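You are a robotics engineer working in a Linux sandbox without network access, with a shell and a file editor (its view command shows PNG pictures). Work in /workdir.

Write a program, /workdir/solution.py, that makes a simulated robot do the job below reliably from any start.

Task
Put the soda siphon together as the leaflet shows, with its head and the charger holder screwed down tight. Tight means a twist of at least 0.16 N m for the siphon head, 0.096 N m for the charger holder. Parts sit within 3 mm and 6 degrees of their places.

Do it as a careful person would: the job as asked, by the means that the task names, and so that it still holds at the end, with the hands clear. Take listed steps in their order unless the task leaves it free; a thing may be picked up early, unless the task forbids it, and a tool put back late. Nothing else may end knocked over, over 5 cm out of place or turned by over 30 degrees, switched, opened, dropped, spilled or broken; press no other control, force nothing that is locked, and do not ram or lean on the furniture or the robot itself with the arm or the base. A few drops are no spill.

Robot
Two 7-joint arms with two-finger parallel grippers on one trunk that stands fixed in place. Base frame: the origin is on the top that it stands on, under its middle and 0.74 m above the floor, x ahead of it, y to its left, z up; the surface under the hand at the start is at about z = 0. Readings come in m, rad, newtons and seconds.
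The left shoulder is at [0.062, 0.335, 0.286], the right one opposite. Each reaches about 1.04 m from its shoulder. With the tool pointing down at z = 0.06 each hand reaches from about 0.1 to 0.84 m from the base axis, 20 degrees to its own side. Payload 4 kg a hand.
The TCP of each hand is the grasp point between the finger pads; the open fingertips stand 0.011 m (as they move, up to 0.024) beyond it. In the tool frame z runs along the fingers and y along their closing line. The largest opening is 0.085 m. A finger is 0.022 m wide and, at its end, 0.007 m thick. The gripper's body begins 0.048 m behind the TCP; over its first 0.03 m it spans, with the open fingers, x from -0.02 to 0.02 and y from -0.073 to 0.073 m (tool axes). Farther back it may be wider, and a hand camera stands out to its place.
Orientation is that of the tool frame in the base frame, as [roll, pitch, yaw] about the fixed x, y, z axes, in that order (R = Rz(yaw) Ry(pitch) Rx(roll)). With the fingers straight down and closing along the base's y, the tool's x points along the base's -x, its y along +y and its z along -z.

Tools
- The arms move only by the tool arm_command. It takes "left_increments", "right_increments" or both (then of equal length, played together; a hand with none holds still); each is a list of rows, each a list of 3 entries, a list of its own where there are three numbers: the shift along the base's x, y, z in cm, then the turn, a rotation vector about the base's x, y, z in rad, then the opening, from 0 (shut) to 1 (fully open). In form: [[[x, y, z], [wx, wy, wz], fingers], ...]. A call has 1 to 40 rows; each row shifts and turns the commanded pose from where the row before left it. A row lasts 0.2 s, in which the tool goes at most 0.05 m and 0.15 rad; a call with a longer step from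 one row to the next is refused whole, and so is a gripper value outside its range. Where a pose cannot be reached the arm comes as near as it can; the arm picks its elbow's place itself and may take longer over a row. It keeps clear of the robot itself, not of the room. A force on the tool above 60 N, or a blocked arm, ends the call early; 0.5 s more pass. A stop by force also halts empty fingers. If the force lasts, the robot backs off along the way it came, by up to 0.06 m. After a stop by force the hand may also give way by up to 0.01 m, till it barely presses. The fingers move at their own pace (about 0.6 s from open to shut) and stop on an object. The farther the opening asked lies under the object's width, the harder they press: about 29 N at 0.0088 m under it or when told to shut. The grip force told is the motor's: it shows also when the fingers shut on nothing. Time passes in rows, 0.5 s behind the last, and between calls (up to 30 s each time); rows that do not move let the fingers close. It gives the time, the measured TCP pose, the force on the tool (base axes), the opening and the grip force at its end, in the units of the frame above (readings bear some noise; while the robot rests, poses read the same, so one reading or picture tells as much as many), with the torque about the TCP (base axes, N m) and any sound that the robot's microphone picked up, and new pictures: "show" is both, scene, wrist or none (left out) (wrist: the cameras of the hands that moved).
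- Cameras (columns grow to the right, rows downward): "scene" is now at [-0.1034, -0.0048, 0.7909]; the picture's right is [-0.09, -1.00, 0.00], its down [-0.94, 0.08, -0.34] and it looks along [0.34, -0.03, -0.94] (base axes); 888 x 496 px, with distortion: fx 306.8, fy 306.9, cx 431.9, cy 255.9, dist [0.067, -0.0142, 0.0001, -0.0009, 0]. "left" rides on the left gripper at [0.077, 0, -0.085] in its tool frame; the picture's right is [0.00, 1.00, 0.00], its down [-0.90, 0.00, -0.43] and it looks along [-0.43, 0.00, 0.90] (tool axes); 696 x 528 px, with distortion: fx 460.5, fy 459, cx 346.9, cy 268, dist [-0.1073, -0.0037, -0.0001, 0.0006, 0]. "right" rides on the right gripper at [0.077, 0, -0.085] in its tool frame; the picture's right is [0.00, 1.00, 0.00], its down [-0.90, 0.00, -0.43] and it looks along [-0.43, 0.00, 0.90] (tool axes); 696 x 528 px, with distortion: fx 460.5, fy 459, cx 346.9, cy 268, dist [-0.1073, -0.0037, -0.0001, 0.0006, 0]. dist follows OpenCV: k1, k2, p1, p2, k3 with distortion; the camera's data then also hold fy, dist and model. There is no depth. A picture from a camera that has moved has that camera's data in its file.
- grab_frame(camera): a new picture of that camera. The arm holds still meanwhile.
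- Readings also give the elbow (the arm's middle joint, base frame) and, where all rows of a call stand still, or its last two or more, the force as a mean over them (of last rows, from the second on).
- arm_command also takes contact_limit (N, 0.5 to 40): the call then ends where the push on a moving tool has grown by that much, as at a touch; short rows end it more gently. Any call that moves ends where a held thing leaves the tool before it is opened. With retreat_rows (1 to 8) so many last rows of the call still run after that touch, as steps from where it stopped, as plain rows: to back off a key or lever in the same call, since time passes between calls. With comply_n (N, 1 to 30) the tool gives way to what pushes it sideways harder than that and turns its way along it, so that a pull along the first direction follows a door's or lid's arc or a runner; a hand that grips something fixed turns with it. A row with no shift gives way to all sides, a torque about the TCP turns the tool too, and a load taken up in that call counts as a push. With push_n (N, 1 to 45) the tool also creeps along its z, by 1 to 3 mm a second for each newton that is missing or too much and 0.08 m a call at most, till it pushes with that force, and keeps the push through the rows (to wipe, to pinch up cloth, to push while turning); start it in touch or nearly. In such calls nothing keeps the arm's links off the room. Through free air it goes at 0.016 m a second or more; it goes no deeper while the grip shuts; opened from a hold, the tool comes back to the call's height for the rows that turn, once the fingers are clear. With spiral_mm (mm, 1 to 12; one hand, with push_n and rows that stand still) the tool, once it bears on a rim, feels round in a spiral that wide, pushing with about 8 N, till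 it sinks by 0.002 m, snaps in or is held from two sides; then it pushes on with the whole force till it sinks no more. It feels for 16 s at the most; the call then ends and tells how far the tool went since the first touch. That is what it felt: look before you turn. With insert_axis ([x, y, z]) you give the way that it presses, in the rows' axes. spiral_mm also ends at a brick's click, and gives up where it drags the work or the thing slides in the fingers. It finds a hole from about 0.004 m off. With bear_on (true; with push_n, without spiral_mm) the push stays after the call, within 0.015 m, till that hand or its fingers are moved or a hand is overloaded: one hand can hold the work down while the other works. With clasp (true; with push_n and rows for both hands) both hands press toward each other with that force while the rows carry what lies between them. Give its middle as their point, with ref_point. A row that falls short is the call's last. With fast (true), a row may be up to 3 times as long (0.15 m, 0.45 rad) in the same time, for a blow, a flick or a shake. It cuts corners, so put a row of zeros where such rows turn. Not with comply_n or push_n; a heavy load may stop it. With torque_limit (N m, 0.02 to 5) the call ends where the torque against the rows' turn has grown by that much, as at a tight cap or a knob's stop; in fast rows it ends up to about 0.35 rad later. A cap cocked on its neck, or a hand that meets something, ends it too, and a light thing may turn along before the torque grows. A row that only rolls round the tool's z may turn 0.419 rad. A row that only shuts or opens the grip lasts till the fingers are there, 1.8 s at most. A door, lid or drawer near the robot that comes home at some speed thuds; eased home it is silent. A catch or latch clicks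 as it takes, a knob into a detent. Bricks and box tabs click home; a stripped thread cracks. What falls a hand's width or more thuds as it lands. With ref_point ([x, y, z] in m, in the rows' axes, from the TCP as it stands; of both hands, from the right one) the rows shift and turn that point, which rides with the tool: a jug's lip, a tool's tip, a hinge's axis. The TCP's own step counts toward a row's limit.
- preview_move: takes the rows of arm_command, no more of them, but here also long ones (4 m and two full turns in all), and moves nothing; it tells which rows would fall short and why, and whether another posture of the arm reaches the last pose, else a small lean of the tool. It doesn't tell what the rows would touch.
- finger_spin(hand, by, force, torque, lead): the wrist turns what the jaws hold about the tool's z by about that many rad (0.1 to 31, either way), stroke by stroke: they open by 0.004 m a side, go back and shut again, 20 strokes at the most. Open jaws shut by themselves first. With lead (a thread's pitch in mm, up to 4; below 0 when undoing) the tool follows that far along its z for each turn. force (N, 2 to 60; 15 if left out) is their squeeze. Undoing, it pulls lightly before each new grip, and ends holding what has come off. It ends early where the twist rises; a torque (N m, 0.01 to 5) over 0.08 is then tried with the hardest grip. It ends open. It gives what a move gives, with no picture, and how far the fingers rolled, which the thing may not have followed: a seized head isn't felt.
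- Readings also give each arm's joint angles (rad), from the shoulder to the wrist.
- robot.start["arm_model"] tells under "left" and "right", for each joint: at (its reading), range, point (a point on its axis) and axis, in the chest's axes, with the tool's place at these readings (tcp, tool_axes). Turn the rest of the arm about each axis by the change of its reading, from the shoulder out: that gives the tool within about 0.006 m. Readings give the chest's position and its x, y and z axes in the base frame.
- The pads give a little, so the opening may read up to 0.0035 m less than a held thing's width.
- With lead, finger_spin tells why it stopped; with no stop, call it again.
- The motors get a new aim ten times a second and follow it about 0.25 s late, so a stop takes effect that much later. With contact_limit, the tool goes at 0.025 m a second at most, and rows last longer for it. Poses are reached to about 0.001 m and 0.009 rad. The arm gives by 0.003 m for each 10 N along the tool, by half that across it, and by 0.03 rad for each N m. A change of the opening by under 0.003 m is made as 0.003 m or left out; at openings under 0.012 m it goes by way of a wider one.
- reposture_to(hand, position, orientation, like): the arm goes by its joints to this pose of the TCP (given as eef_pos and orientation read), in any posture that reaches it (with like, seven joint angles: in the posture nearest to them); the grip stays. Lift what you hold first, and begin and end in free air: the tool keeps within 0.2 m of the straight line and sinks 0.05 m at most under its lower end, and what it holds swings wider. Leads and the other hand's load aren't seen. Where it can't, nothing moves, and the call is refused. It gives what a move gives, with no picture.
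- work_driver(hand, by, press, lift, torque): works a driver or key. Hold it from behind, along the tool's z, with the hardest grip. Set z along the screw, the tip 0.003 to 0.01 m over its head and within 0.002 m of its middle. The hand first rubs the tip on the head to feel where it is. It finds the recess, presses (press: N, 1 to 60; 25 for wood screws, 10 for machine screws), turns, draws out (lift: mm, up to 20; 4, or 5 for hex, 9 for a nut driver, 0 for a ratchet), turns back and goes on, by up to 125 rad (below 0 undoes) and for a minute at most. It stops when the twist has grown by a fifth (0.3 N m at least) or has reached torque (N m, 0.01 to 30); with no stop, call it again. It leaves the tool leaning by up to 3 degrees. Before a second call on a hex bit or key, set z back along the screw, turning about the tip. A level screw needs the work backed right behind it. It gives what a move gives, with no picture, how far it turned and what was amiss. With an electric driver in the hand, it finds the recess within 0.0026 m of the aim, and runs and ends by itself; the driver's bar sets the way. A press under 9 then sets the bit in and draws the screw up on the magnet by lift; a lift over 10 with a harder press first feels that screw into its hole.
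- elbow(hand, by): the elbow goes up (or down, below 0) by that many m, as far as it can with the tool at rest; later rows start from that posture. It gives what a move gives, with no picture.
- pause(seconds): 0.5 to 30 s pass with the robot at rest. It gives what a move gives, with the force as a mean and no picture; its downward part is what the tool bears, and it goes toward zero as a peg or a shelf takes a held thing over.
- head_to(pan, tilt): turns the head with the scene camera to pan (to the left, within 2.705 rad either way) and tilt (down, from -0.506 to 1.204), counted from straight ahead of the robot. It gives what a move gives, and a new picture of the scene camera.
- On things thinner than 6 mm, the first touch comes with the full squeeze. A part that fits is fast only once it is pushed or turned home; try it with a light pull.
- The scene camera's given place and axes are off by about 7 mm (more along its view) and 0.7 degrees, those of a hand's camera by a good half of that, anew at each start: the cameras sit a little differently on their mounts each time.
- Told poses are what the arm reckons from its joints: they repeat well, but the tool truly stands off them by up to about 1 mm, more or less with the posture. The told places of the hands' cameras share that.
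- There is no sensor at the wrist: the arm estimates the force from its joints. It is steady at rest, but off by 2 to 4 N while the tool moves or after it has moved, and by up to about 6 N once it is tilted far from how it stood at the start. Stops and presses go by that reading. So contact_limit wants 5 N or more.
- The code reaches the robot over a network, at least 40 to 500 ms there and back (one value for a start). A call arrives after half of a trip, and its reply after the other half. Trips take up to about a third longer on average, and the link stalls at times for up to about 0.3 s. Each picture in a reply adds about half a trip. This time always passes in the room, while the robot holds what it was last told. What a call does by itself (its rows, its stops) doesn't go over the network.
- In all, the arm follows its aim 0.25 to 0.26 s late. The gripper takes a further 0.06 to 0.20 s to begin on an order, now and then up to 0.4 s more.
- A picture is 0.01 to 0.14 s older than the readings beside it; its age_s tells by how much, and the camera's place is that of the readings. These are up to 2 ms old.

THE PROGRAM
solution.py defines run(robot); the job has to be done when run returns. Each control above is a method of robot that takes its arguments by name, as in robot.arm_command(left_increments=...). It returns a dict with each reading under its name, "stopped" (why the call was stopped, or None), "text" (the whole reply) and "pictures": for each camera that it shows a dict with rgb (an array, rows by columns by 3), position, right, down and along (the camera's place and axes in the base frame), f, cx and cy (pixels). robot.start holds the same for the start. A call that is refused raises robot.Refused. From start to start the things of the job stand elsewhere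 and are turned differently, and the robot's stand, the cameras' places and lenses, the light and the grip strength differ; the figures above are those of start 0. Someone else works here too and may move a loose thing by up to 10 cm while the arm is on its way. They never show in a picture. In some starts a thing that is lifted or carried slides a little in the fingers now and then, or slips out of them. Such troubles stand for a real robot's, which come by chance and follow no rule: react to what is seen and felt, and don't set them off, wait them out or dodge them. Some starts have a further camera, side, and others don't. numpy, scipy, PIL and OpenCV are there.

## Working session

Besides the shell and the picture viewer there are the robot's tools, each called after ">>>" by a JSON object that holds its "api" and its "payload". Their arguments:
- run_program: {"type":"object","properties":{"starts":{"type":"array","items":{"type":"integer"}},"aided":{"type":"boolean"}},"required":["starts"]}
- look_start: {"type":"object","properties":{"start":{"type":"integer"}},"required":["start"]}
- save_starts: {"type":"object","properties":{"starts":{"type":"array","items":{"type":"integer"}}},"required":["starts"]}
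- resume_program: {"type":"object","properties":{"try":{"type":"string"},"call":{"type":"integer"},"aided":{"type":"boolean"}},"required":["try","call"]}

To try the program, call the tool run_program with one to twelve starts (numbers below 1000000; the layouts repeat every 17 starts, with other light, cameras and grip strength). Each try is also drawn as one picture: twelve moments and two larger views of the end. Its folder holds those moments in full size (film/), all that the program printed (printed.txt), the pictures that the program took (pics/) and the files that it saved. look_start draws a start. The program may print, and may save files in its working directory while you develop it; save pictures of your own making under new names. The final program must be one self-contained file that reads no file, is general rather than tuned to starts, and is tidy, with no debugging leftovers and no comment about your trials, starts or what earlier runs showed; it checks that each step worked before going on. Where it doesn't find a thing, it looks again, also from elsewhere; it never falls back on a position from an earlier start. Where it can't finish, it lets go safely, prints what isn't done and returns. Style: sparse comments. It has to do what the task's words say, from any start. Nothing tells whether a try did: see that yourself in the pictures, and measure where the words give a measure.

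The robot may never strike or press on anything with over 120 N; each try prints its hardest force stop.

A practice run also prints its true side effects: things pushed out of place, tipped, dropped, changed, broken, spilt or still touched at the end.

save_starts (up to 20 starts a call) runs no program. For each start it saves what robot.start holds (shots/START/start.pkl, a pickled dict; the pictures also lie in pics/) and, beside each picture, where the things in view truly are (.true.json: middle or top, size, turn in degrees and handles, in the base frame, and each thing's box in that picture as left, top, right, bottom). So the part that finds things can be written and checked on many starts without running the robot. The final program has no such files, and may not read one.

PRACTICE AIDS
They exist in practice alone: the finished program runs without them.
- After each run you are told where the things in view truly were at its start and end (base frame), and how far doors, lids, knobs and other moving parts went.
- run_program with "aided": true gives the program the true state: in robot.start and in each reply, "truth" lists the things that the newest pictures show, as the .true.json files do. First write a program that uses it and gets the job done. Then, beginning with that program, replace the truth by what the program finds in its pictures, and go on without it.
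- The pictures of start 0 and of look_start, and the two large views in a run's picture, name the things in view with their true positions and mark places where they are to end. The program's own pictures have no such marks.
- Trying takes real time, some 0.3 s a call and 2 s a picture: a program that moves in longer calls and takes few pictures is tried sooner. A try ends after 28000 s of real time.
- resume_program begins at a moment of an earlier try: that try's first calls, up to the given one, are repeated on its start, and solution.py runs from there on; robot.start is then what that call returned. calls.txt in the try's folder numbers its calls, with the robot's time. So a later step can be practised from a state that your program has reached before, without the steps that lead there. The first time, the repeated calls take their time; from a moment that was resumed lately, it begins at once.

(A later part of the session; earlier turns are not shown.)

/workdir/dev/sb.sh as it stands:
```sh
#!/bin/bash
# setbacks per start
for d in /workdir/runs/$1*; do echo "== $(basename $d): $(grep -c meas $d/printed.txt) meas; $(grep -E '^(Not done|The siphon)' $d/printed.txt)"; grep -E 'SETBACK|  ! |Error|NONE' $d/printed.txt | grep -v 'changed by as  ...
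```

```bash
cd /workdir; rm -rf src_v4; cp -r src src_v4; dev/sb.sh 023 190 14; grep -h 'held seal' runs/023*/printed.txt | cut -c1-90
```

```text
== 023_start101: 43 meas; The siphon is put together, with head and charger holder tight.
      1 SETBACK Setback the fingers missed the collar c 68 ['pick', 'squeeze']
      1 SETBACK Setback the collar is not where it was c 71 ['pick', 'g', 'reach', 'look_at', 'forget']
== 023_start102: 47 meas; The siphon is put together, with head and charger holder tight.
      1 SETBACK Blocked no clear way for the right arm c 82 ['pick', 'g', 'reach', 'go', 'travel', 'route']
      1 SETBACK Setback the seal is not where it was c 166 ['pick', 'g', 'reach', 'look_at', 'forget']
      1 SETBACK Setback the seal is not where it was c 169 ['pick', 'g', 'reach', 'look_at', 'forget']
      1 SETBACK Setback the holder needs another grip c 353 ['seat']
== 023_start104: 46 meas; The siphon is put together, with head and charger holder tight.
      1 SETBACK Setback the bottle is not where it was c 37 ['ready_bottle', 'pick', 'g', 'reach', 'look_at', 'forget']
      1 SETBACK Setback the head is not between the fingers c 299 ['screw', 'run_down', 'height_on_thread']
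      1 SETBACK Setback the head is not between the fingers c 336 ['screw', 'run_down', 'height_on_thread']
      1 SETBACK Setback the holder needs another grip c 439 ['seat']
      1 SETBACK Setback the holder is not between the fingers c 509 ['screw', 'run_down', 'height_on_thread']
== 023_start105: 45 meas; The siphon is put together, with head and charger holder tight.
      1 SETBACK Setback the collar is not where it was c 40 ['pick', 'g', 'reach', 'look_at', 'forget']
      1 SETBACK Setback the collar is not where it was c 46 ['pick', 'g', 'reach', 'look_at', 'forget']
      1 SETBACK Setback the sleeve is not where it was c 91 ['pick', 'g', 'reach', 'look_at', 'forget']
      1 SETBACK Setback the head needs another grip c 227 ['seat']
      1 SETBACK Setback the holder needs another grip c 369 ['seat']
== 023_start106: 45 meas; The siphon is put together, with head and charger holder tight.
== 023_start108: 53 meas; The siphon is put together, with head and charger holder tight.
      1       ! reposture_to stopped (left hand): the held thing left the tool; the commanded pose is now the measured one sound None t 98.6
      1 SETBACK Setback stopped (left hand): the held thing left the tool; the commanded pose is now the measured one c 51 ['seat', 'bring', 'swing_load', 'go', 'travel', 'swing_to']
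      1       ! arm_command stopped in row 2 (left hand): the held thing left the tool; the commanded pose is now the measured one sound None t 117.2
      1 SETBACK Setback the left hand stopped: stopped in row 2 (left hand): the held thing left the tool; the commanded pose is now the measured one c 66 ['pick', 'move']
      1 SETBACK Setback no room at the collar c 75 ['pick', 'g', 'reach']
      1       ! arm_command stopped in row 3 (right hand): the held thing left the tool; the commanded pose is now the measured one sound None t 745.9
      1 SETBACK Setback the right hand stopped: stopped in row 3 (right hand): the held thing left the tool; the commanded pose is now the measured one c 368 ['seat', 'put_down', 'carry'
      1 SETBACK Setback the holder needs another grip c 394 ['seat']
== 023_start111: 47 meas; The siphon is put together, with head and charger holder tight.
      1 SETBACK Setback the holder needs another grip c 333 ['seat']
      1       ! reposture_to stopped (left hand): the held thing left the tool; the commanded pose is now the measured one sound None t 676.7
      1 SETBACK Setback stopped (left hand): the held thing left the tool; the commanded pose is now the measured one c 346 ['seat', 'bring', 'swing_load', 'go', 'travel', 'swing_to']
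      1 SETBACK Setback the holder is not where it was c 357 ['pick', 'g', 'reach', 'look_at', 'forget']
== 023_start112: 45 meas; The siphon is put together, with head and charger holder tight.
== 023_start113: 44 meas; The siphon is put together, with head and charger holder tight.
      1 SETBACK Setback the seal is out of reach c 176 ['pick']
      1 SETBACK Setback the seal is out of reach c 182 ['pick']
      1 SETBACK Setback no room at the seal c 190 ['pick', 'g', 'reach']
      1 SETBACK Setback the seal is out of reach c 190 ['pick']
      1 SETBACK Setback no room at the seal c 199 ['pick', 'g', 'reach']
      1 SETBACK Setback the seal is out of reach c 199 ['pick']
      1 SETBACK Setback no room at the seal c 208 ['pick', 'g', 'reach']
      1 SETBACK Setback the seal is out of reach c 208 ['pick']
      1 SETBACK Setback no room at the seal c 217 ['pick', 'g', 'reach']
      1 SETBACK Setback the seal is out of reach c 217 ['pick']
      1 SETBACK Setback no room at the seal c 226 ['pick', 'g', 'reach']
      1 SETBACK Setback the seal is out of reach c 226 ['pick']
      1 SETBACK Setback no room at the seal c 235 ['pick', 'g', 'reach']
      1 SETBACK Setback the seal is out of reach c 235 ['pick']
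== 023_start114: 48 meas; The siphon is put together, with head and charger holder tight.
      1       ! arm_command stopped in row 16 (right hand): the held thing left the tool; the commanded pose is now the measured one sound None t 105.5
      1 SETBACK Setback the right hand stopped: stopped in row 16 (right hand): the held thing left the tool; the commanded pose is now the measured one c 49 ['ready_bottle', 'put_down',
      1       ! arm_command stopped in row 1 (right hand): the held thing left the tool; the commanded pose is now the measured one sound None t 159.0
      1 SETBACK Setback the right hand stopped: stopped in row 1 (right hand): the held thing left the tool; the commanded pose is now the measured one c 82 ['seat', 'insert', 'line_up',
      1       ! reposture_to stopped (right hand): the held thing left the tool; the commanded pose is now the measured one sound None t 194.4
      1 SETBACK Setback stopped (right hand): the held thing left the tool; the commanded pose is now the measured one c 103 ['seat', 'bring', 'swing_load', 'go', 'travel', 'swing_to']
      1 SETBACK Setback the head is not between the fingers c 292 ['screw', 'run_down', 'height_on_thread']
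      1 SETBACK Setback the holder needs another grip c 392 ['seat']
== 023_start115: 44 meas; The siphon is put together, with head and charger holder tight.
      1 SETBACK Setback the seal is not where it was c 186 ['pick', 'g', 'reach', 'look_at', 'forget']
      1       ! arm_command stopped in row 2 (left hand): the held thing left the tool; the commanded pose is now the measured one sound None t 296.0
      1 SETBACK Setback the left hand stopped: stopped in row 2 (left hand): the held thing left the tool; the commanded pose is now the measured one c 195 ['pick', 'move']
      1 SETBACK Setback no room at the head c 245 ['pick', 'g', 'reach']
== 023_start116: 55 meas; The siphon is put together, with head and charger holder tight.
   held seal sup 0.25 moved 0.0 lean 25.0 w 0.0335 7.4
   held seal sup 0.69 moved 2.0 lean -26.4 w 0.0337 5.7
   held seal sup 0.65 moved 1.4 lean 45.9 w 0.0337 4.0
   held seal sup 0.58 moved 0.3 lean 24.7 w 0.0333 4.4
   held seal sup 0.69 moved 1.2 lean -0.0 w 0.0329 6.2
   held seal sup 0.58 moved 1.5 lean -12.6 w 0.0333 5.4
   held seal sup 0.66 moved 2.4 lean 25.0 w 0.0331 8.4
   held seal sup 0.64 moved 3.3 lean -3.4 w 0.0333 7.2
   held seal sup 0.63 moved 1.6 lean -2.4 w 0.0328 5.4
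   held seal sup 0.69 moved 1.6 lean 44.5 w 0.0341 6.0
   held seal sup 0.65 moved 1.3 lean -3.3 w 0.0328 5.0
   held seal sup 0.63 moved 0.8 lean 35.0 w 0.0324 9.2
```

```bash
cd /workdir; grep -E 'inspect (head|holder)|spin|reach (head|holder|bottle)|SETBACK|presence (head|holder)' runs/023_start104/printed.txt | sed -E 's/the twist at the wrist rose to the torque asked for/STOP/' | cut -c1-130 | tail -62
```

```text
    inspect head [ -0.7   0.1 145. ] tilt 0.3 spin 149 sup 0.71
   spin 1 None 6.283 6 tcp [ 0.375 -0.075  0.233] None t 729.7
    inspect head [ -0.1   1.2 145.1] tilt 0.1 spin 150 sup 0.71
   spin 1 None 6.283 6 tcp [ 0.376 -0.075  0.232] None t 781.6
    inspect head [  0.1   2.1 144.9] tilt 0.2 spin 150 sup 0.69
   spin 1 None 6.283 9 tcp [ 0.375 -0.073  0.231] None t 853.6
    inspect head [  1.    1.7 144.3] tilt 0.2 spin -27 sup 0.62
   spin 1 None 6.283 3 tcp [ 0.375 -0.073  0.23 ] None t 879.9
    inspect head [  0.3   3.  145.1] tilt 0.2 spin 150 sup 0.65
   spin 1 None 6.283 5 tcp [ 0.376 -0.073  0.229] None t 927.4
    inspect head [  0.6   0.8 149.5] tilt 1.0 spin -16 sup 0.19
SETBACK Setback the head is not between the fingers t 933.7 calls 336 ['screw', 'run_down', 'height_on_thread']
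    inspect head [  0.2   1.1 145.3] tilt 0.2 spin 150 sup 0.65
    presence head 0.75
  reach bottle left lean 80.0 beyond 0.008 spare 0.025 cost 9.9 t 948.2
  reach head right lean 0.0 beyond 0 spare 0.02 cost 0.5 t 964.6
    inspect head [ -0.5   0.8 144.8] tilt 0.2 spin 150 sup 0.70
   spin 1 None 6.283 5 tcp [ 0.376 -0.072  0.232] None t 1018.5
    inspect head [ -0.4   1.5 145.1] tilt 0.2 spin 150 sup 0.67
   spin 1 STOP 4.992 6 tcp [ 0.376 -0.071  0.232] None t 1068.9
    inspect head [ -0.1   2.1 145.1] tilt 0.3 spin 150 sup 0.67
   spin 1 None 6.266 4 tcp [ 0.376 -0.071  0.233] None t 1116.7
    inspect head [  0.    2.  144.5] tilt 0.2 spin 150 sup 0.71
   spin 1 STOP 1.03 2 tcp [ 0.375 -0.071  0.233] None t 1133.6
    inspect head [  0.    2.3 144.5] tilt 0.2 spin -35 sup 0.60
   spin 1 STOP 5.271 4 tcp [ 0.376 -0.07   0.233] None t 1170.2
    inspect head [  0.5   2.9 145.2] tilt 0.3 spin 150 sup 0.68
    inspect head [  0.3   1.  145.3] tilt 0.2 spin 150 sup 0.65
    presence head 0.74
    inspect charger [ -0.6   0.1 196.9] tilt 0.2 spin 135 sup 0.79
  reach holder right lean 110.0 beyond 0.0047 spare 0.02 cost 8.2 t 1234.5
SETBACK Setback the holder needs another grip t 1268.2 calls 439 ['seat']
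  reach holder right lean 60.0 beyond 0.0043 spare 0.02 cost 3.7 t 1268.2
    inspect holder [  0.2  -0.2 216.4] tilt 0.3 spin 112 sup 0.77
    presence holder 1.03
  reach bottle left lean 80.0 beyond 0.008 spare 0.025 cost 9.7 t 1316.2
  reach holder right lean 0.0 beyond 0 spare 0.02 cost 0.5 t 1332.1
    inspect holder [  0.9  -0.  217.2] tilt 0.0 spin -0 sup 0.71
   spin 1 None 6.283 4 tcp [ 0.377 -0.07   0.281] None t 1373.6
    inspect holder [  1.5   0.8 215. ] tilt 0.1 spin -0 sup 0.69
   spin 1 None 6.283 4 tcp [ 0.378 -0.069  0.279] None t 1407.5
    inspect holder [  1.8   1.7 213.1] tilt 0.0 spin -0 sup 0.69
   spin 1 None 6.283 4 tcp [ 0.379 -0.068  0.278] None t 1441.4
    inspect holder [  2.3   2.8 211.3] tilt 0.0 spin -0 sup 0.71
   spin 1 None 6.283 4 tcp [ 0.379 -0.067  0.276] None t 1475.3
    inspect holder [  2.3   3.2 209.2] tilt 0.1 spin -0 sup 0.69
   spin 1 STOP 0.035 2 tcp [ 0.379 -0.067  0.276] None t 1487.7
    inspect holder [  2.    3.2 209. ] tilt 0.1 spin -0 sup 0.66
   spin 1 STOP 0.035 2 tcp [ 0.379 -0.067  0.276] None t 1500.3
    inspect holder [  0.2  -0.  217.9] tilt 0.0 spin -0 sup 0.11
SETBACK Setback the holder is not between the fingers t 1506.0 calls 509 ['screw', 'run_down', 'height_on_thread']
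    inspect holder [  0.1  -0.1 208.3] tilt 0.0 spin -0 sup 0.75
    presence holder 0.97
  reach bottle left lean 80.0 beyond 0.008 spare 0.025 cost 9.9 t 1519.6
  reach holder right lean 0.0 beyond 0 spare 0.02 cost 0.5 t 1535.3
    inspect holder [  0.8  -0.2 209.2] tilt 0.1 spin 0 sup 0.64
   spin 1 STOP 0.035 2 tcp [ 0.38  -0.068  0.275] None t 1555.6
    inspect holder [  0.7  -0.  209.1] tilt 0.1 spin 0 sup 0.63
   spin 1 STOP 0.035 2 tcp [ 0.38  -0.068  0.275] None t 1568.2
    inspect holder [  0.9  -0.3 209.1] tilt 0.0 spin 0 sup 0.61
    inspect holder [  0.2  -0.1 208.2] tilt 0.0 spin 0 sup 0.74
    presence holder 0.95
```

```bash
cd /workdir; ls; ls src dev; wc -l src/*.py
```

```text
data
dev
pics
runs
shots
solution.py
src
src_v1
src_v2
src_v3
src_v4
start0
dev:
ba.py
boards.pkl
build.sh
col.pkl
dbg.py
dims.json
dims_a.json
e.py
e_old.py
ed.py
geo.py
lib0.py
mock.py
mounts.pkl
mounts_a.pkl
mounts_ba.pkl
off.py
ov.py
ovs.py
pairs.py
poses.pkl
poses_a.pkl
sb.sh
sheet.py
sol.py
t1.py
t2.py
t3.py
t4.py
t5.py
t6.py
t7.py
t_b.py
t_board.py
t_cal.py
t_col.py
t_det.py
t_grasp.py
t_init.py
t_ov.py
t_p2.py
t_plan.py
vis.py
x1.py
x2.py
x3.py
x4.py
xl.py
xlib.py

src:
10_base.py
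20_arm.py
30_shapes.py
40_motion.py
50_fit.py
60_find.py
70_grasp.py
80_work.py
90_job.py
    90 src/10_base.py
    83 src/20_arm.py
   260 src/30_shapes.py
   223 src/40_motion.py
   234 src/50_fit.py
   285 src/60_find.py
    81 src/70_grasp.py
   360 src/80_work.py
   352 src/90_job.py
  1968 total
```

```bash
cd /workdir; cat src/90_job.py
```

```text
# ---------------------------------------------------------------- the job

# What each part goes onto, and heights of its lower end over the bottle's foot: where it first meets something,
# where it enters its fit, where it comes to rest, and where it is screwed down to; then its pitch and twist.
Place = namedtuple('Place', 'onto top rim rest tight pitch twist', defaults=(None, None, None))
PLACES = {
    COLLAR: Place(BOTTLE, 0.162, 0.162, 0.13),
    SLEEVE: Place(BOTTLE, 0.162, 0.162, 0.12),
    TUBE: Place(SLEEVE, 0.17, 0.17, 0.016),
    SEAL: Place(TUBE, 0.18, 0.18, 0.17),
    HEAD: Place(BOTTLE, 0.18, 0.162, 0.155, 0.146, 0.003, 0.16),
    CHARGER: Place(HEAD, 0.224, 0.224, 0.198),
    HOLDER: Place(HEAD, 0.263, 0.224, 0.217, 0.208, 0.002, 0.096),
}
WORK_SPOT = np.array([0.31, 0.0])


class Misplaced(Setback):
    """A part is on the bottle, but not in its place."""


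def upright(height, like):
    """A pose on the bottle's axis, turned about it like another."""
    return Pose(height * UP, np.eye(3)).spun_like(like)


class Job(Worker):
    def __init__(self, robot):
        super().__init__(robot)
        self.seated, self.done, self.tries = set(), set(), Counter()

    def awkwardness(self, spots):
        """How badly a place suits two hands working on the bottle."""
        return 12 * np.maximum(np.linalg.norm((spots[..., :2] - WORK_SPOT) * [1, 0.7], axis=-1) - 0.03, 0)

    def ready_bottle(self):
        """Sees to it that the bottle stands squarely where both hands can work on it."""
        bench = self.bench
        self.find(BOTTLE)
        if BOTTLE in bench.loose:
            pose = bench.loose[BOTTLE]
            if self.awkwardness(pose.p) < 1.1 and pose.axis[2] > 0.999 and abs(bench.off_board(pose.p)) > BOTTLE.radius - 0.004:
                return
            self.pick(BOTTLE)
        self.put_down(self.hand_with(BOTTLE), self.awkwardness)

    def hand_with(self, kind):
        return next((hand for hand, held in self.held.items() if held.kind is kind), None)

    def bring(self, kind, hand):
        """Carries a part over the bottle. Returns the plan, or None if it can't be fitted as it is held."""
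        bench, body, place, (_, grasp, held) = self.bench, self.body, PLACES[kind], self.held[hand]
        self.tries[grasp] += 1
        if self.tries[grasp] % 4 == 0 or not -0.6 < np.arctan2(-held.axis[0], -held.axis[2]) < 1.2:
            return None
        bottle, room, plans = bench.loose[BOTTLE], bench.room(), []
        for spin in np.arange(16) * np.pi / 8:
            way = [bottle @ Pose(z * UP, turn(spin * UP)) @ held.inv() for z in (place.top + 0.035, place.rim, place.rest)]
            way.append(way[-1].along(-0.05))
            if clearance(room, way, hand_balls(grasp.width + 0.006)).min() > -0.001 and way[0].axis[2] < 0.05:
                plans.append(Plan(self.penalty(hand, way[0]), hand, way))
        plan = body.choose(plans, room)
        if plan:
            self.swing_load(plan)
        return plan

    def watch(self, hand, point, way=()):
        """Brings the other hand's camera to see a point from the side. Returns the hands that have it in view."""
        bench, body, watcher = self.bench, self.body, OTHER[hand]
        room = bench.room() + body.taken(hand, body.joints(hand), way)
        own = unit(((body.pose(hand) @ MOUNT).p - point) * [1, 1, 0])
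        side = NORTH if watcher == 'left' else -NORTH

        def dislike(back):
            return 2 * (back @ own) ** 2 + 3 * max(back @ own, 0) ** 2 + 1.5 * max(0.6 - back @ side, 0)
        for _ in range(3):
            plans = self.viewpoints(point, 0.24, (1.2, 1.0, 0.8), [watcher], room, bench.clutter(BOTTLE) + body.screen(hand), dislike)
            plan = body.choose(plans, room, alone=False)
            if plan is None:
                break
            with suppress(Blocked):
                self.go(plan, alone=False)
                self.open_wide(watcher)
                return [hand, watcher]
        body.travel(watcher, body.parked(watcher), bench.room())
        return [hand]

    def measure(self, kind, hands):
        """Measures the held part and what it is to go onto. Returns the part's pose and the middle of the opening for it."""
        bench, hand, onto = self.bench, hands[0], PLACES[kind].onto
        shots = [self.holding_shot(hand), *map(self.shot, hands[1:])]
        if not bench.locate(shots, kind.shape.at(shots[0].tool @ self.held[hand].pose)):
            self.forget(BOTTLE, shots[-1])
        self.check_hold(hand, *shots)
        part, under, top = shots[0].tool @ self.held[hand].pose, bench.pose(onto), onto.height * UP
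        if onto is not BOTTLE:
            found = bench.inspect(onto, shots, play=0.0005, tilt=0.005, cover=kind.shape.at(part))
            if found.support > 0.4 and np.linalg.norm((found.pose.map(top) - under.map(top))[:2]) < 0.002:
                under = found.pose
        return part, under.map(top)

    def line_up(self, kind, hands, height, aside=np.zeros(3)):
        """Sets the held part squarely over its place, at a height. Returns how far off it was."""
        part, mouth = self.measure(kind, hands)
        bottle, held = self.bench.loose[BOTTLE], self.held[hands[0]].pose
        square = part if kind.ring and angle_between(part.axis, bottle.axis) < 0.05 else bottle
        goal = Pose(mouth + aside + (height - bottle.unmap(mouth)[2]) * bottle.axis, square.R).spun_like(part)
        lag = ((self.body.aim[hands[0]] @ held).p - part.p) * [1, 1, 0]
        self.move(hands[0], goal.shifted(0.8 * np.clip(lag, -0.002, 0.002)) @ held.inv(), step=0.008)
        return np.linalg.norm(bottle.R.T[:2] @ (goal.p - part.p))

    def lower(self, kind, hands, height):
        """Lowers the lined-up part into its place. Returns whether it got there."""
        body, hand, place, bottle = self.body, hands[0], PLACES[kind], self.bench.loose[BOTTLE]
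        for goal in [place.rim - 0.006] * (place.rim - place.rest > 0.009) + [place.rest]:
            end = body.aim[hand].shifted((goal - height - 0.001 * (goal == place.rest)) * bottle.axis)
            if height - goal < 0.015 or not body.line(hand, end.shifted(0.006 * bottle.axis), step=0.004, contact_limit=6):
                body.line(hand, end, step=0.0015, contact_limit=6)
            part, _ = self.measure(kind, hands)
            height = self.bench.loose[BOTTLE].unmap(part.p)[2]
            if height > goal + 0.0035 or angle_between(part.axis, bottle.axis) > 0.12:
                return False
        return True

    def draw_out(self, hand, height):
        """Lifts the held part straight up till its lower end is at a height over the bottle's foot."""
        body = self.body
        rise = height + BOARD_TOP - (body.pose(hand) @ self.held[hand].pose).p[2]
        if rise > 0:
            body.line(hand, body.aim[hand].shifted(rise * UP), step=0.008)

    def insert(self, kind, hand, way):
        """Guides the part into its place, watched from more than one side if need be. Returns the hands that see it."""
        place = PLACES[kind]
        self.line_up(kind, [hand], place.top + 0.02)
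        for attempt in range(6):
            if attempt % 2 == 0:
                hands = self.watch(hand, self.bench.loose[BOTTLE].map(place.rim * UP), way)
            if attempt == 0 and place.top > place.rim:
                self.line_up(kind, hands, place.top + 0.005)
            aside = 0.0008 * heading(0.9 * attempt) * (attempt % 2 and attempt > 1)
            for gap in (0.01, 0.006, 0.004, 0.003, 0.003):
                if self.line_up(kind, hands, place.rim + gap, aside) < 0.0006 and gap < 0.005:
                    break
            if self.lower(kind, hands, place.rim + gap):
                return hands
            self.draw_out(hand, place.rim + 0.012)
            self.failed.append((hands[-1], self.body.pose(hands[-1])))
        self.failed.append((hand, way[0]))
        raise Setback(f'the {kind.name} does not go in')

    def seat(self, kind, hand):
        plan = self.bring(kind, hand)
        if plan is None:
            self.put_down(hand)
            raise Setback(f'the {kind.name} needs another grip')
        try:
            hands = self.insert(kind, hand, plan.way)
        except Setback:
            if self.gripping(hand):
                self.draw_out(hand, PLACES[kind].top + 0.03)
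            raise
        self.leave_on_bottle(hand)
        if not self.verify(kind, [self.shot(camera) for camera in hands]):
            self.look_over(kind)

    def leave_on_bottle(self, hand):
        kind = self.held[hand].kind
        pose = self.bench.loose[BOTTLE].inv() @ self.let_go(hand)
        self.bench.mounted[kind] = upright(PLACES[kind].rest, pose)

    def verify(self, kind, shots):
        """Returns whether a part that was let go over the bottle is seen there. One that is stuck higher up is a setback."""
        bench, place = self.bench, PLACES[kind]
        pose = bench.mounted.pop(kind)
        located = bench.locate(shots, kind.shape.at(bench.loose[BOTTLE] @ pose))
        bench.mounted[kind] = pose
        if not located:
            self.forget(BOTTLE, shots[-1])
        lowest = place.tight or place.rest
        found = bench.inspect(kind, shots, [upright(z, pose) for z in np.arange(lowest - 0.002, place.rest + 0.004, 0.002)], tilt=0.03)
        presence = bench.presence(kind, found, shots)
        if presence < 0.7:
            tilts = [np.eye(3)] + [turn(0.2 * heading(a)) for a in np.arange(4) * np.pi / 2 if kind is not TUBE]
            starts = [upright(z, pose) @ Pose(np.zeros(3), tilt @ turn(spin * UP)) for z in np.arange(lowest, place.top + 0.008, 0.004)
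                      for tilt in tilts for spin in (np.arange(12) * np.pi / 6 if kind is HEAD else (0,))]
            astray = bench.inspect(kind, shots, starts, play=0.005, tilt=0.2)
            if bench.presence(kind, astray, shots) > max(presence + 0.05, 0.45):
                found = astray
            elif presence < 0.35:
                return False
        bench.mounted[kind] = pose = bench.loose[BOTTLE].inv() @ found.pose
        top = pose.map(kind.height * UP)
        if not lowest - 0.004 < top[2] - kind.height < place.rest + 0.0025 or pose.axis[2] < np.cos(0.09) or np.hypot(*top[:2]) > 0.004:
            raise Misplaced(f'the {kind.name} is not in its place')
        bench.mounted[kind] = upright(np.clip(pose.p[2], lowest, place.rest), pose)
        self.seated.add(kind)
        return True

    def plan_screwing(self, kind):
        """Plans for one hand to steady the bottle and for the other to take the part from above."""
        bench, body, pairs = self.bench, self.body, []
        holds = body_grasps((80, 85, 90, -85), (0.07, 0.09, 0.1, 0.108))
        gaps = clearance(SWEEP, [grasp.tool for grasp in holds], hand_balls(0.06)).min(axis=1)
        holds = self.grasp_plans(BOTTLE, [grasp for grasp, gap in zip(holds, gaps) if gap > 0.01], HANDS)
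        tops = [Grasp(kind, side, 0, 0, 0.02) for side in np.arange(12) * np.pi / 6]
        for hand in HANDS:
            turning = body.choose(self.grasp_plans(kind, tops, [hand]), bench.room())
            if turning:
                on = turning.way[-1]
                rolls = [on.turned(turn(a * UP), on.p) for a in np.arange(1, 6) * np.pi / 3]
                taken = body.taken(hand, turning.posture, [*turning.way, *rolls])
                plans = [plan for plan in holds if plan.hand != hand and clearance(taken, plan.way[1:], hand_balls(SPAN)).min() > 0.015]
                steadying = body.choose(plans, bench.room() + taken)
                if steadying:
                    pairs.append((steadying, turning))
        if not pairs:
            raise Setback(f'no way to hold the bottle and turn the {kind.name}')
        return min(pairs, key=lambda pair: pair[0].cost + pair[1].cost)

    def height_on_thread(self, kind, hand):
        """Looks at the part between the open fingers, notes how it sits now, and returns its height."""
        bench, place = self.bench, PLACES[kind]
        spins = np.arange(24) * np.pi / 12 if kind is HEAD else (0,)
        starts = [Pose(z * UP, turn(spin * UP)) for z in np.arange(place.tight, place.rest + 0.001, 0.003) for spin in spins]
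        found = bench.inspect(kind, [self.shot(hand)], starts, tilt=0.01)
        if found.support < 0.3:
            self.seated.discard(kind)
            raise Setback(f'the {kind.name} is not between the fingers')
        pose = bench.loose[BOTTLE].inv() @ found.pose
        bench.mounted[kind] = upright(pose.p[2], pose)
        return pose.p[2]

    def spin(self, kind, hand, turns):
        body, place = self.body, PLACES[kind]
        reply = body.call('finger_spin', hand=hand, by=2 * np.pi * turns, force=25, torque=2 * place.twist + 0.3 * (turns < 0),
                          lead=1000 * place.pitch * np.sign(turns))
        body.aim[hand], body.asked[hand] = body.pose(hand), body.opening(hand)
        return reply['stopped']

    def run_down(self, kind, hand):
        """Turns the part till the twist stops it twice running. One that stays high on its thread is undone again."""
        body, place, stops = self.body, PLACES[kind], 0
        height = self.height_on_thread(kind, hand)
        depth = height - body.pose(hand).p[2]
        for _ in range(12):
            stops = stops + 1 if self.spin(kind, hand, 1) else 0
            height = self.height_on_thread(kind, hand)
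            if stops == 2 or height - body.pose(hand).p[2] > depth + 0.005:
                break
        if height > place.tight + 0.0045:
            self.seated.discard(kind)
            self.spin(kind, hand, -0.5 - max(place.rest - height, 0) / place.pitch)
            raise Setback(f'the {kind.name} does not go down its thread')
        if stops < 2:
            raise Setback(f'the {kind.name} does not get tight')

    def screw(self, kind):
        bench, place = self.bench, PLACES[kind]
        steadying, turning = self.plan_screwing(kind)
        self.reach(BOTTLE, steadying)
        self.squeeze(steadying)
        try:
            self.reach(kind, turning, alone=False)
            try:
                self.run_down(kind, turning.hand)
            finally:
                self.back_out(turning)
        finally:
            self.back_out(steadying)
        self.look_over(kind)
        if bench.mounted[kind].p[2] > place.tight + 0.002:
            raise Setback(f'the {kind.name} is not fully down')
        bench.mounted[kind] = upright(place.tight, bench.mounted[kind])

    def look_over(self, kind):
        """Checks a part on the bottle from two sides."""
        self.seated.discard(kind)
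        top = self.bench.loose[BOTTLE].map(PLACES[kind].rim * UP)
        shots = [self.shot(self.view(top, [hand], (1.0, 0.8, 0.6), 0.28)) for hand in HANDS]
        if not self.verify(kind, shots):
            self.forget(kind, shots[-1])

    def fit_part(self, kind):
        bench = self.bench
        self.ready_bottle()
        if kind in bench.mounted and kind not in self.seated:
            with suppress(Misplaced):
                self.look_over(kind)
        if kind not in self.seated:
            self.find(kind)
            self.seat(kind, self.hand_with(kind) or self.pick(kind))
        if PLACES[kind].twist:
            self.screw(kind)
        self.done.add(kind)

    def recover(self):
        """Opens a hand that has lost its part. A part lost over the bottle is looked for there first."""
        bench = self.bench
        for hand, (kind, _, held) in list(self.held.items()):
            if not self.gripping(hand):
                lost = (self.body.pose(hand) @ held).p
                if BOTTLE in bench.loose and np.linalg.norm((lost - bench.loose[BOTTLE].p)[:2]) < 0.03:
                    self.leave_on_bottle(hand)
                else:
                    bench.lost[kind] = self.let_go(hand).p

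    def persist(self, step, *arguments, patience=20):
        """Does a step, and after a setback does it again."""
        while True:
            try:
                return step(*arguments)
            except (Setback, self.body.robot.Refused) as trouble:
                patience -= 10 if isinstance(trouble, Lost) else 1
                self.recover()
                if patience <= 0:
                    raise

    def assemble(self):
        self.persist(self.survey, patience=3)
        for kind in self.missing():
            with suppress(Setback):
                self.find(kind)
        for kind in PLACES:
            self.persist(self.fit_part, kind)

    def withdraw(self):
        """Puts down what is still held and takes both hands away."""
        body, refusals = self.body, (Setback, self.body.robot.Refused)
        for hand in list(self.held):
            with suppress(*refusals):
                self.put_down(hand)
            if hand in self.held:
                body.line(hand, body.aim[hand].shifted(-body.aim[hand].p[2] * UP), step=0.01, contact_limit=6)
                self.let_go(hand)
        for hand in HANDS * bool(self.bench):
            with suppress(*refusals):
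                self.persist(self.park, hand, patience=3)


def run(robot):
    job = Job(robot)
    try:
        job.assemble()
    except (Setback, robot.Refused) as trouble:
        print(f'Stopped: {trouble}.')
    finally:
        job.withdraw()
        left = [kind.name for kind in PLACES if kind not in job.done]
        print(f'Not done: {", ".join(left)}.' if left else 'The siphon is put together, with head and charger holder tight.')
```

```bash
cd /workdir; cat src/10_base.py src/20_arm.py src/40_motion.py
```

```text
"""Puts the soda siphon together as its leaflet shows."""
import copy
import heapq
from collections import Counter, namedtuple
from contextlib import suppress

import cv2
import numpy as np
from scipy.optimize import linprog
from scipy.spatial.distance import cdist
from scipy.spatial.transform import Rotation

EAST, NORTH, UP = np.eye(3)
HANDS = ('left', 'right')
OTHER = {'left': 'right', 'right': 'left'}


def unit(v):
    v = np.asarray(v, float)
    return v / np.maximum(np.linalg.norm(v, axis=-1, keepdims=True), 1e-12)


def turn(vector):
    return Rotation.from_rotvec(vector).as_matrix()


def rotvec(matrix):
    return Rotation.from_matrix(matrix).as_rotvec()


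def heading(angle):
    return np.array([np.cos(angle), np.sin(angle), 0.0])


def angle_between(a, b):
    return float(np.arccos(np.clip(unit(a) @ unit(b), -1, 1)))


def swing(a, b):
    """The shortest rotation that takes direction a to direction b."""
    normal = np.cross(unit(a), unit(b))
    if np.linalg.norm(normal) < 1e-9:
        normal = frame_about(a)[:, 0]
    return turn(unit(normal) * angle_between(a, b))


def frame_about(z, x=None):
    z = unit(z)
    if x is None:
        x = np.eye(3)[np.argmin(np.abs(z))]
    x = unit(x - z * (z @ x))
    return np.column_stack([x, np.cross(z, x), z])


class Pose:
    def __init__(self, p, R):
        self.p = np.array(p, float)
        self.R = np.array(R, float)

    def __matmul__(self, other):
        return Pose(self.p + self.R @ other.p, self.R @ other.R)

    @property
    def axis(self):
        return self.R[:, 2]

    def inv(self):
        return Pose(-self.R.T @ self.p, self.R.T)

    def map(self, points):
        return np.asarray(points, float) @ self.R.T + self.p

    def unmap(self, points):
        return (np.asarray(points, float) - self.p) @ self.R

    def shifted(self, by):
        return Pose(self.p + by, self.R)

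    def along(self, by):
        return Pose(self.p + by * self.axis, self.R)

    def turned(self, R, about):
        return Pose(about + R @ (self.p - about), R @ self.R)

    def toward(self, other, share):
        return Pose(self.p + share * (other.p - self.p), turn(share * rotvec(other.R @ self.R.T)) @ self.R)

    def spun_like(self, other):
        """Turned about its own axis to agree with another pose."""
        return Pose(self.p, swing(other.axis, self.axis) @ other.R)


# ---------------------------------------------------------------- arm kinematics

def skew(a):
    return np.array([[0, -a[2], a[1]], [a[2], 0, -a[0]], [-a[1], a[0], 0]])


def about_axis(axis, angles):
    k = skew(axis)
    return np.eye(3) + np.sin(angles)[:, None, None] * k + (1 - np.cos(angles))[:, None, None] * (k @ k)


class Arm:
    """Kinematics of one arm, for many postures at once."""
    SWIVELS = np.radians(np.arange(-80, 81, 20))

    def __init__(self, start, hand):
        model = start['arm_model'][hand]
        chest = Pose(start['chest position'], np.array(start['chest axes']).T)
        self.limit = np.array(model['range'])
        self.zero = np.array(model['at'])
        self.point = chest.map(model['point'])
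        self.axis = unit(np.array(model['axis']) @ chest.R.T)
        self.tool = Pose(chest.map(model['tcp']), Rotation.from_euler('xyz', start[hand + '_orientation']).as_matrix())
        points, axes, p, R = self.forward(np.zeros((1, 7)))
        self.zero, self.point, self.axis, self.tool = np.zeros(7), points[0], axes[0], Pose(p[0], R[0])
        self.upper, self.lower, self.reach = np.diff(np.r_[self.point[[1, 3, 5], 2], self.tool.p[2]])

    def forward(self, q):
        n = len(q)
        R, t = np.tile(np.eye(3), (n, 1, 1)), np.zeros((n, 3))
        points, axes = np.empty((n, 7, 3)), np.empty((n, 7, 3))
        for j in range(7):
            points[:, j] = R @ self.point[j] + t
            axes[:, j] = R @ self.axis[j]
            R = R @ about_axis(self.axis[j], q[:, j] - self.zero[j])
            t = points[:, j] - R @ self.point[j]
        return points, axes, R @ self.tool.p + t, R @ self.tool.R

    def pose(self, q):
        _, _, p, R = self.forward(np.array([q]))
        return Pose(p[0], R[0])

    def settle(self, q, goal, steps=3):
        """Least joint motion from postures q to the goal; also tells which of them got there."""
        for step in range(steps + 1):
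            points, axes, p, R = self.forward(q)
            miss = np.hstack([goal.p - p, 0.3 * rotvec(goal.R @ R.transpose(0, 2, 1))])
            if step == steps:
                return q, np.linalg.norm(miss, axis=1) < 0.002
            J = np.concatenate([np.cross(axes, p[:, None] - points), 0.3 * axes], axis=2)
            gram = J.transpose(0, 2, 1) @ J + 2e-5 * np.eye(6)
            q = q + np.clip((J @ np.linalg.solve(gram, miss[..., None]))[..., 0], -0.4, 0.4)

    def slack(self, q):
        return np.minimum(q - self.limit[:, 0], self.limit[:, 1] - q).min(axis=-1)

    def postures(self, goal, slack=0.1):
        """Postures with the elbow up that reach the goal."""
        shoulder = self.point[1]
        span = goal.p - self.reach * goal.axis - shoulder
        length = np.linalg.norm(span)
        foot = (length ** 2 + self.upper ** 2 - self.lower ** 2) / (2 * length)
        if abs(foot) > 0.995 * self.upper:
            return np.empty((0, 7))
        frame = frame_about(span, UP + [1e-3, 0, 0])
        out = np.cos(self.SWIVELS)[:, None] * frame[:, 0] + np.sin(self.SWIVELS)[:, None] * frame[:, 1]
        elbow = np.tile(foot * frame[:, 2] + np.sqrt(self.upper ** 2 - foot ** 2) * out, (4, 1))
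        n = len(elbow)
        bends = (np.repeat([1, 1, -1, -1], n // 4), np.ones(n), np.repeat([1, -1, 1, -1], n // 4))
        q, R = np.zeros((n, 7)), np.tile(np.eye(3), (n, 1, 1))
        for j, link, bend in zip((0, 2, 4), (elbow, span - elbow, np.tile(goal.axis, (n, 1))), bends):
            local = np.einsum('nij,ni->nj', R, unit(link))
            lean = np.cross(self.axis[j + 1], UP)
            side = np.cross(self.axis[j], lean)
            q[:, j] = np.arctan2(bend * (local @ side), bend * (local @ lean))
            q[:, j + 1] = bend * np.arccos(np.clip(local[:, 2], -1, 1))
            R = R @ about_axis(self.axis[j], q[:, j]) @ about_axis(self.axis[j + 1], q[:, j + 1])
        q[:, 6] = rotvec(R.transpose(0, 2, 1) @ goal.R @ self.tool.R.T) @ self.axis[6]
        q, reached = self.settle(q, goal)
        q = (q + np.pi) % (2 * np.pi) - np.pi
        return q[reached & (self.slack(q) > slack)]


# ---------------------------------------------------------------- motion

Plan = namedtuple('Plan', 'cost hand way grasp posture', defaults=(None, None))


class Setback(Exception):
    """A step did not work; it can be tried again after a new look."""


class Blocked(Setback):
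    """An arm has no way to its goal."""


class Lost(Setback):
    """A search of the whole table has not found a part."""


def link_balls(points):
    """Balls along the links of many postures: upper arm first, then forearm and wrist."""
    runs = [(1, 3, 8, 0.055), (3, 5, 6, 0.05), (5, 6, 3, 0.048)]
    centres = [points[:, a] + (points[:, b] - points[:, a]) * i / n for a, b, n, _ in runs for i in range(n)]
    radii = np.concatenate([np.full(n, r) for _, _, n, r in runs])
    radii[[0, 8, 14]] = 0.07, 0.068, 0.058
    return np.stack(centres, axis=1), radii


class Body:
    """Moves the two arms clear of the things in the room."""
    PARK = np.array([0, 0.1, 0, 1.1, 0, 1.9])

    def __init__(self, robot):
        self.robot = robot
        self.reading = dict(robot.start)
        self.arm = {hand: Arm(robot.start, hand) for hand in HANDS}
        self.aim = {hand: self.pose(hand) for hand in HANDS}
        self.asked = {hand: SPAN for hand in HANDS}
        self.load = {hand: np.empty((0, 3)) for hand in HANDS}
        bases = [rod(np.r_[arm.point[0, :2], 0] * 1000, np.r_[arm.point[0, :2], 0.25] * 1000, 50) for arm in self.arm.values()]
        self.frame = POST + Shape(*bases)
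        self.random = np.random.default_rng(0)

    def pose(self, hand):
        return Pose(self.reading[hand + '_eef_pos'], Rotation.from_euler('xyz', self.reading[hand + '_orientation']).as_matrix())

    def joints(self, hand):
        return np.array(self.reading[hand + '_joint angles'])

    def opening(self, hand):
        return self.reading[hand + '_opening']

    def force(self, hand):
        return np.array(self.reading[hand + '_contact_force'])

    def call(self, name, **arguments):
        reply = getattr(self.robot, name)(**arguments)
        self.reading.update(reply)
        return reply

    def balls(self, hand, opening=None):
        load = self.load[hand]
        return np.vstack([hand_balls(self.opening(hand) if opening is None else opening), np.c_[load, np.zeros(len(load))]])

    def parked(self, hand):
        return np.r_[self.PARK, self.joints(hand)[6]]

    def standing(self, hand, q):
        """The balls that an arm fills in a posture."""
        centres, radii = link_balls(self.arm[hand].forward(q[None])[0])
        balls = hand_balls(self.opening(hand))
        return np.vstack([np.c_[centres[0], radii], np.c_[self.arm[hand].pose(q).map(balls[:, :3]), balls[:, 3]]])

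    def taken(self, hand, q, poses):
        """The room that an arm takes up on its way from a posture through some poses."""
        postures = [q]
        for pose in poses:
            postures.append(self.arm[hand].settle(postures[-1][None], pose, steps=6)[0][0])
        return Shape(Balls(np.vstack([self.standing(hand, q) for q in postures])))

    def screen(self, hand):
        """An arm as a shape that blocks the view."""
        points = 1000 * np.vstack([self.arm[hand].forward(self.joints(hand)[None])[0][0, [1, 3, 5]], self.pose(hand).along(-0.05).p])
        return Shape(*[rod(a, b, radius) for a, b, radius in zip(points, points[1:], (50, 46, 40))])

    def gaps(self, hand, postures, room, balls=None, other=None):
        """For each posture the arm's least clearance. The hand is kept from the room only if its balls are given."""
        points, _, p, R = self.arm[hand].forward(postures)
        centres, radii = link_balls(points)
        upper, upper_radii = centres[:, :7], radii[:7]
        exposed = slice(3, len(radii) if balls is None else None)
        balls = HAND_BULK if balls is None else balls
        centres = np.concatenate([centres, balls[:, :3] @ R.transpose(0, 2, 1) + p[:, None]], axis=1)
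        radii = np.r_[radii, balls[:, 3]]
        gap = (room.distance(centres[:, exposed]) - radii[exposed]).min(axis=1)
        ends, end_radii = centres[:, 14:, None], radii[14:, None]
        gap = np.minimum(gap, (np.linalg.norm(ends - upper[:, None], axis=-1) - end_radii - upper_radii).min(axis=(1, 2)))
        other = self.standing(OTHER[hand], self.joints(OTHER[hand]) if other is None else other)
        other = other[other[:, 3] > 0]
        apart = np.linalg.norm(centres[:, :, None] - other[:, :3], axis=-1) - radii[:, None] - other[:, 3]
        return np.minimum(gap, apart.min(axis=(1, 2)))

    def strain(self, hand, postures):
        """How awkward each posture is, counting the way there."""
        arm = self.arm[hand]
        points = arm.forward(postures)[0]
        way = np.abs(postures - self.joints(hand))
        tight = np.maximum(0.45 - arm.slack(postures), 0)
        crossing = np.maximum(-0.05 - points[:, 5, 1] * np.sign(arm.point[0, 1]), 0)
        return (0.1 * way.sum(axis=1) + 0.25 * way[:, :3].max(axis=1) + 4 * (0.7 - points[:, 3, 2]) + 8 * tight ** 2
                + 0.5 * (postures[:, 5] < 0) + 5 * crossing)

    def follow(self, hand, poses, room, start=None, other=None, margin=0.012):
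        """The easiest posture at the first pose from which the arm can go through them all, and its strain."""
        arm = self.arm[hand]
        first = arm.postures(poses[0]) if start is None else start[None]
        q, cost = first, np.zeros(len(first))
        for pose in poses:
            if not len(q):
                return None, np.inf
            q, reached = arm.settle(q, pose)
            gap = self.gaps(hand, q, room, other=other)
            keep = reached & (arm.slack(q) > 0.07) & (gap > margin)
            cost = np.maximum(cost, self.strain(hand, q) + 20 * np.maximum(0.05 - gap, 0))
            first, q, cost = first[keep], q[keep], cost[keep]
        return (first[cost.argmin()], cost.min()) if len(q) else (None, np.inf)

    def choose(self, plans, room, alone=True):
        """The best plan that its arm can follow, with its first posture; alone means with the other arm parked."""
        waiting, best = [(plan.cost, i, False) for i, plan in enumerate(plans)], None
        heapq.heapify(waiting)
        while waiting and (best is None or waiting[0][0] < best.cost - 0.1):
            _, i, reachable = heapq.heappop(waiting)
            cost, hand, way, _, _ = plans[i]
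            if reachable:
                q, strain = self.follow(hand, way, room, other=self.parked(OTHER[hand]) if alone else None)
                if cost + strain < (best.cost if best else np.inf):
                    best = plans[i]._replace(cost=cost + strain, posture=q)
            elif len(postures := self.arm[hand].postures(way[-1])):
                heapq.heappush(waiting, (cost + self.strain(hand, postures).min(), i, True))
        return best

    def line(self, hand, goal, opening=None, step=0.035, rest=0, **options):
        """Moves the tool straight to the goal. Returns why it stopped early, if it did."""
        if opening is not None:
            self.asked[hand] = float(np.clip(opening, 0, SPAN))
        shift, spin = goal.p - self.aim[hand].p, rotvec(goal.R @ self.aim[hand].R.T)
        n = int(np.clip(np.ceil(max(np.linalg.norm(shift) / step, np.linalg.norm(spin) / 0.12)), 1, 40 - rest))
        grip = self.asked[hand] / SPAN
        rows = [[list(100 * shift / n), list(spin / n), grip]] * n + [[[0, 0, 0], [0, 0, 0], grip]] * rest
        stopped = self.call('arm_command', **{hand + '_increments': rows}, **options)['stopped']
        short = np.linalg.norm(self.pose(hand).p - goal.p) > 0.008 and np.linalg.norm(self.force(hand)) < 10
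        self.aim[hand] = self.pose(hand) if stopped or short else goal
        return stopped or ('fell short' if short else None)

    def grip(self, hand, opening):
        self.line(hand, self.aim[hand], opening)
        return self.opening(hand)

    def passable(self, hand, a, b, room, balls, margin):
        n = int(np.abs(b - a).max() / 0.05) + 2
        way = a + np.linspace(0, 1, n)[:, None] * (b - a)
        gap = self.gaps(hand, way, room, balls)
        p = self.arm[hand].forward(way)[2]
        away = np.minimum(np.linalg.norm(p - p[0], axis=1) * 0.2 + gap[0], np.linalg.norm(p - p[-1], axis=1) * 0.2 + gap[-1])
        return bool((gap > np.minimum(margin, away - 0.003)).all())

    def route(self, hand, goal, room):
        """Postures to pass on the way to the goal, by the shortest clear way through a few raised ones."""
        arm, start, balls = self.arm[hand], self.joints(hand), self.balls(hand)
        if self.passable(hand, start, goal, room, balls, 0.03):
            return [goal]
        nodes = [start, goal]
        for q in (start, goal, (start + goal) / 2):
            pose = arm.pose(q)
            for shift in (0.08 * UP, 0.2 * UP, -0.07 * pose.axis, [0.1, 0, 0.1], [0.15, -0.5 * pose.p[1], 0.4 - pose.p[2]]):
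                raised, reached = arm.settle(q[None], pose.shifted(shift), steps=6)
                if reached[0] and arm.slack(raised[0]) > 0.05:
                    nodes.append(raised[0])
            nodes += [np.r_[self.PARK, q[6]], np.r_[self.PARK[:4], q[4:]], np.r_[q[0], 0.1, q[2], 1.1, q[4:]]]
        for margin, extra in ((0.03, 0), (0.02, 30), (0.012, 60), (0.008, 120)):
            around = np.array(nodes)[self.random.integers(len(nodes), size=extra)]
            nodes = np.vstack([nodes, around + self.random.normal(size=(extra, 7)) * [0.35, 0.25, 0.35, 0.25, 0.5, 0.4, 0.5]])
            nodes = np.vstack([nodes[:2], nodes[2:][(self.gaps(hand, nodes[2:], room, balls) > 0.02) & (arm.slack(nodes[2:]) > 0.05)]])
            length = np.abs(nodes[:, None] - nodes).max(axis=2) + 0.3
            ways, done = [(0.0, [0])], set()
            while ways:
                ways.sort(key=lambda way: way[0] + length[way[1][-1], 1] * (way[1][-1] != 1))
                cost, way = ways.pop(0)
                if way[-1] in done or (len(way) > 1 and not self.passable(hand, nodes[way[-2]], nodes[way[-1]], room, balls, margin)):
                    continue
                if way[-1] == 1:
                    return list(nodes[way[1:]])
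                done.add(way[-1])
                ways += [(cost + length[way[-1], i], way + [i]) for i in range(len(nodes)) if i not in done]
        raise Blocked(f'no clear way for the {hand} arm')

    def swing_to(self, hand, q, depth=0):
        """Goes by the joints, in stages that keep the tool near a straight line."""
        arm, start = self.arm[hand], self.joints(hand)
        share = np.linspace(0, 1, 9)[:, None]
        p = arm.forward(start + share * (q - start))[2]
        bent = np.linalg.norm(p - p[0] - share * (p[-1] - p[0]), axis=1).max() > 0.15
        if not bent and p[:, 2].min() > min(p[0, 2], p[-1, 2]) - 0.035:
            goal = arm.pose(q)
            try:
                reply = self.call('reposture_to', hand=hand, position=list(goal.p), like=list(q),
                                  orientation=list(Rotation.from_matrix(goal.R).as_euler('xyz')))
                self.aim[hand] = self.pose(hand) if reply['stopped'] else goal
                if reply['stopped']:
                    raise Setback(reply['stopped'])
                return
            except self.robot.Refused:
                pass
        if depth == 3:
            raise Blocked(f'the {hand} arm finds no way')
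        self.swing_to(hand, (start + q) / 2, depth + 1)
        self.swing_to(hand, q, depth + 1)

    def travel(self, hand, q, room):
        if np.abs(q - self.joints(hand)).max() > 0.01:
            for via in self.route(hand, q, room):
                self.swing_to(hand, via)
```

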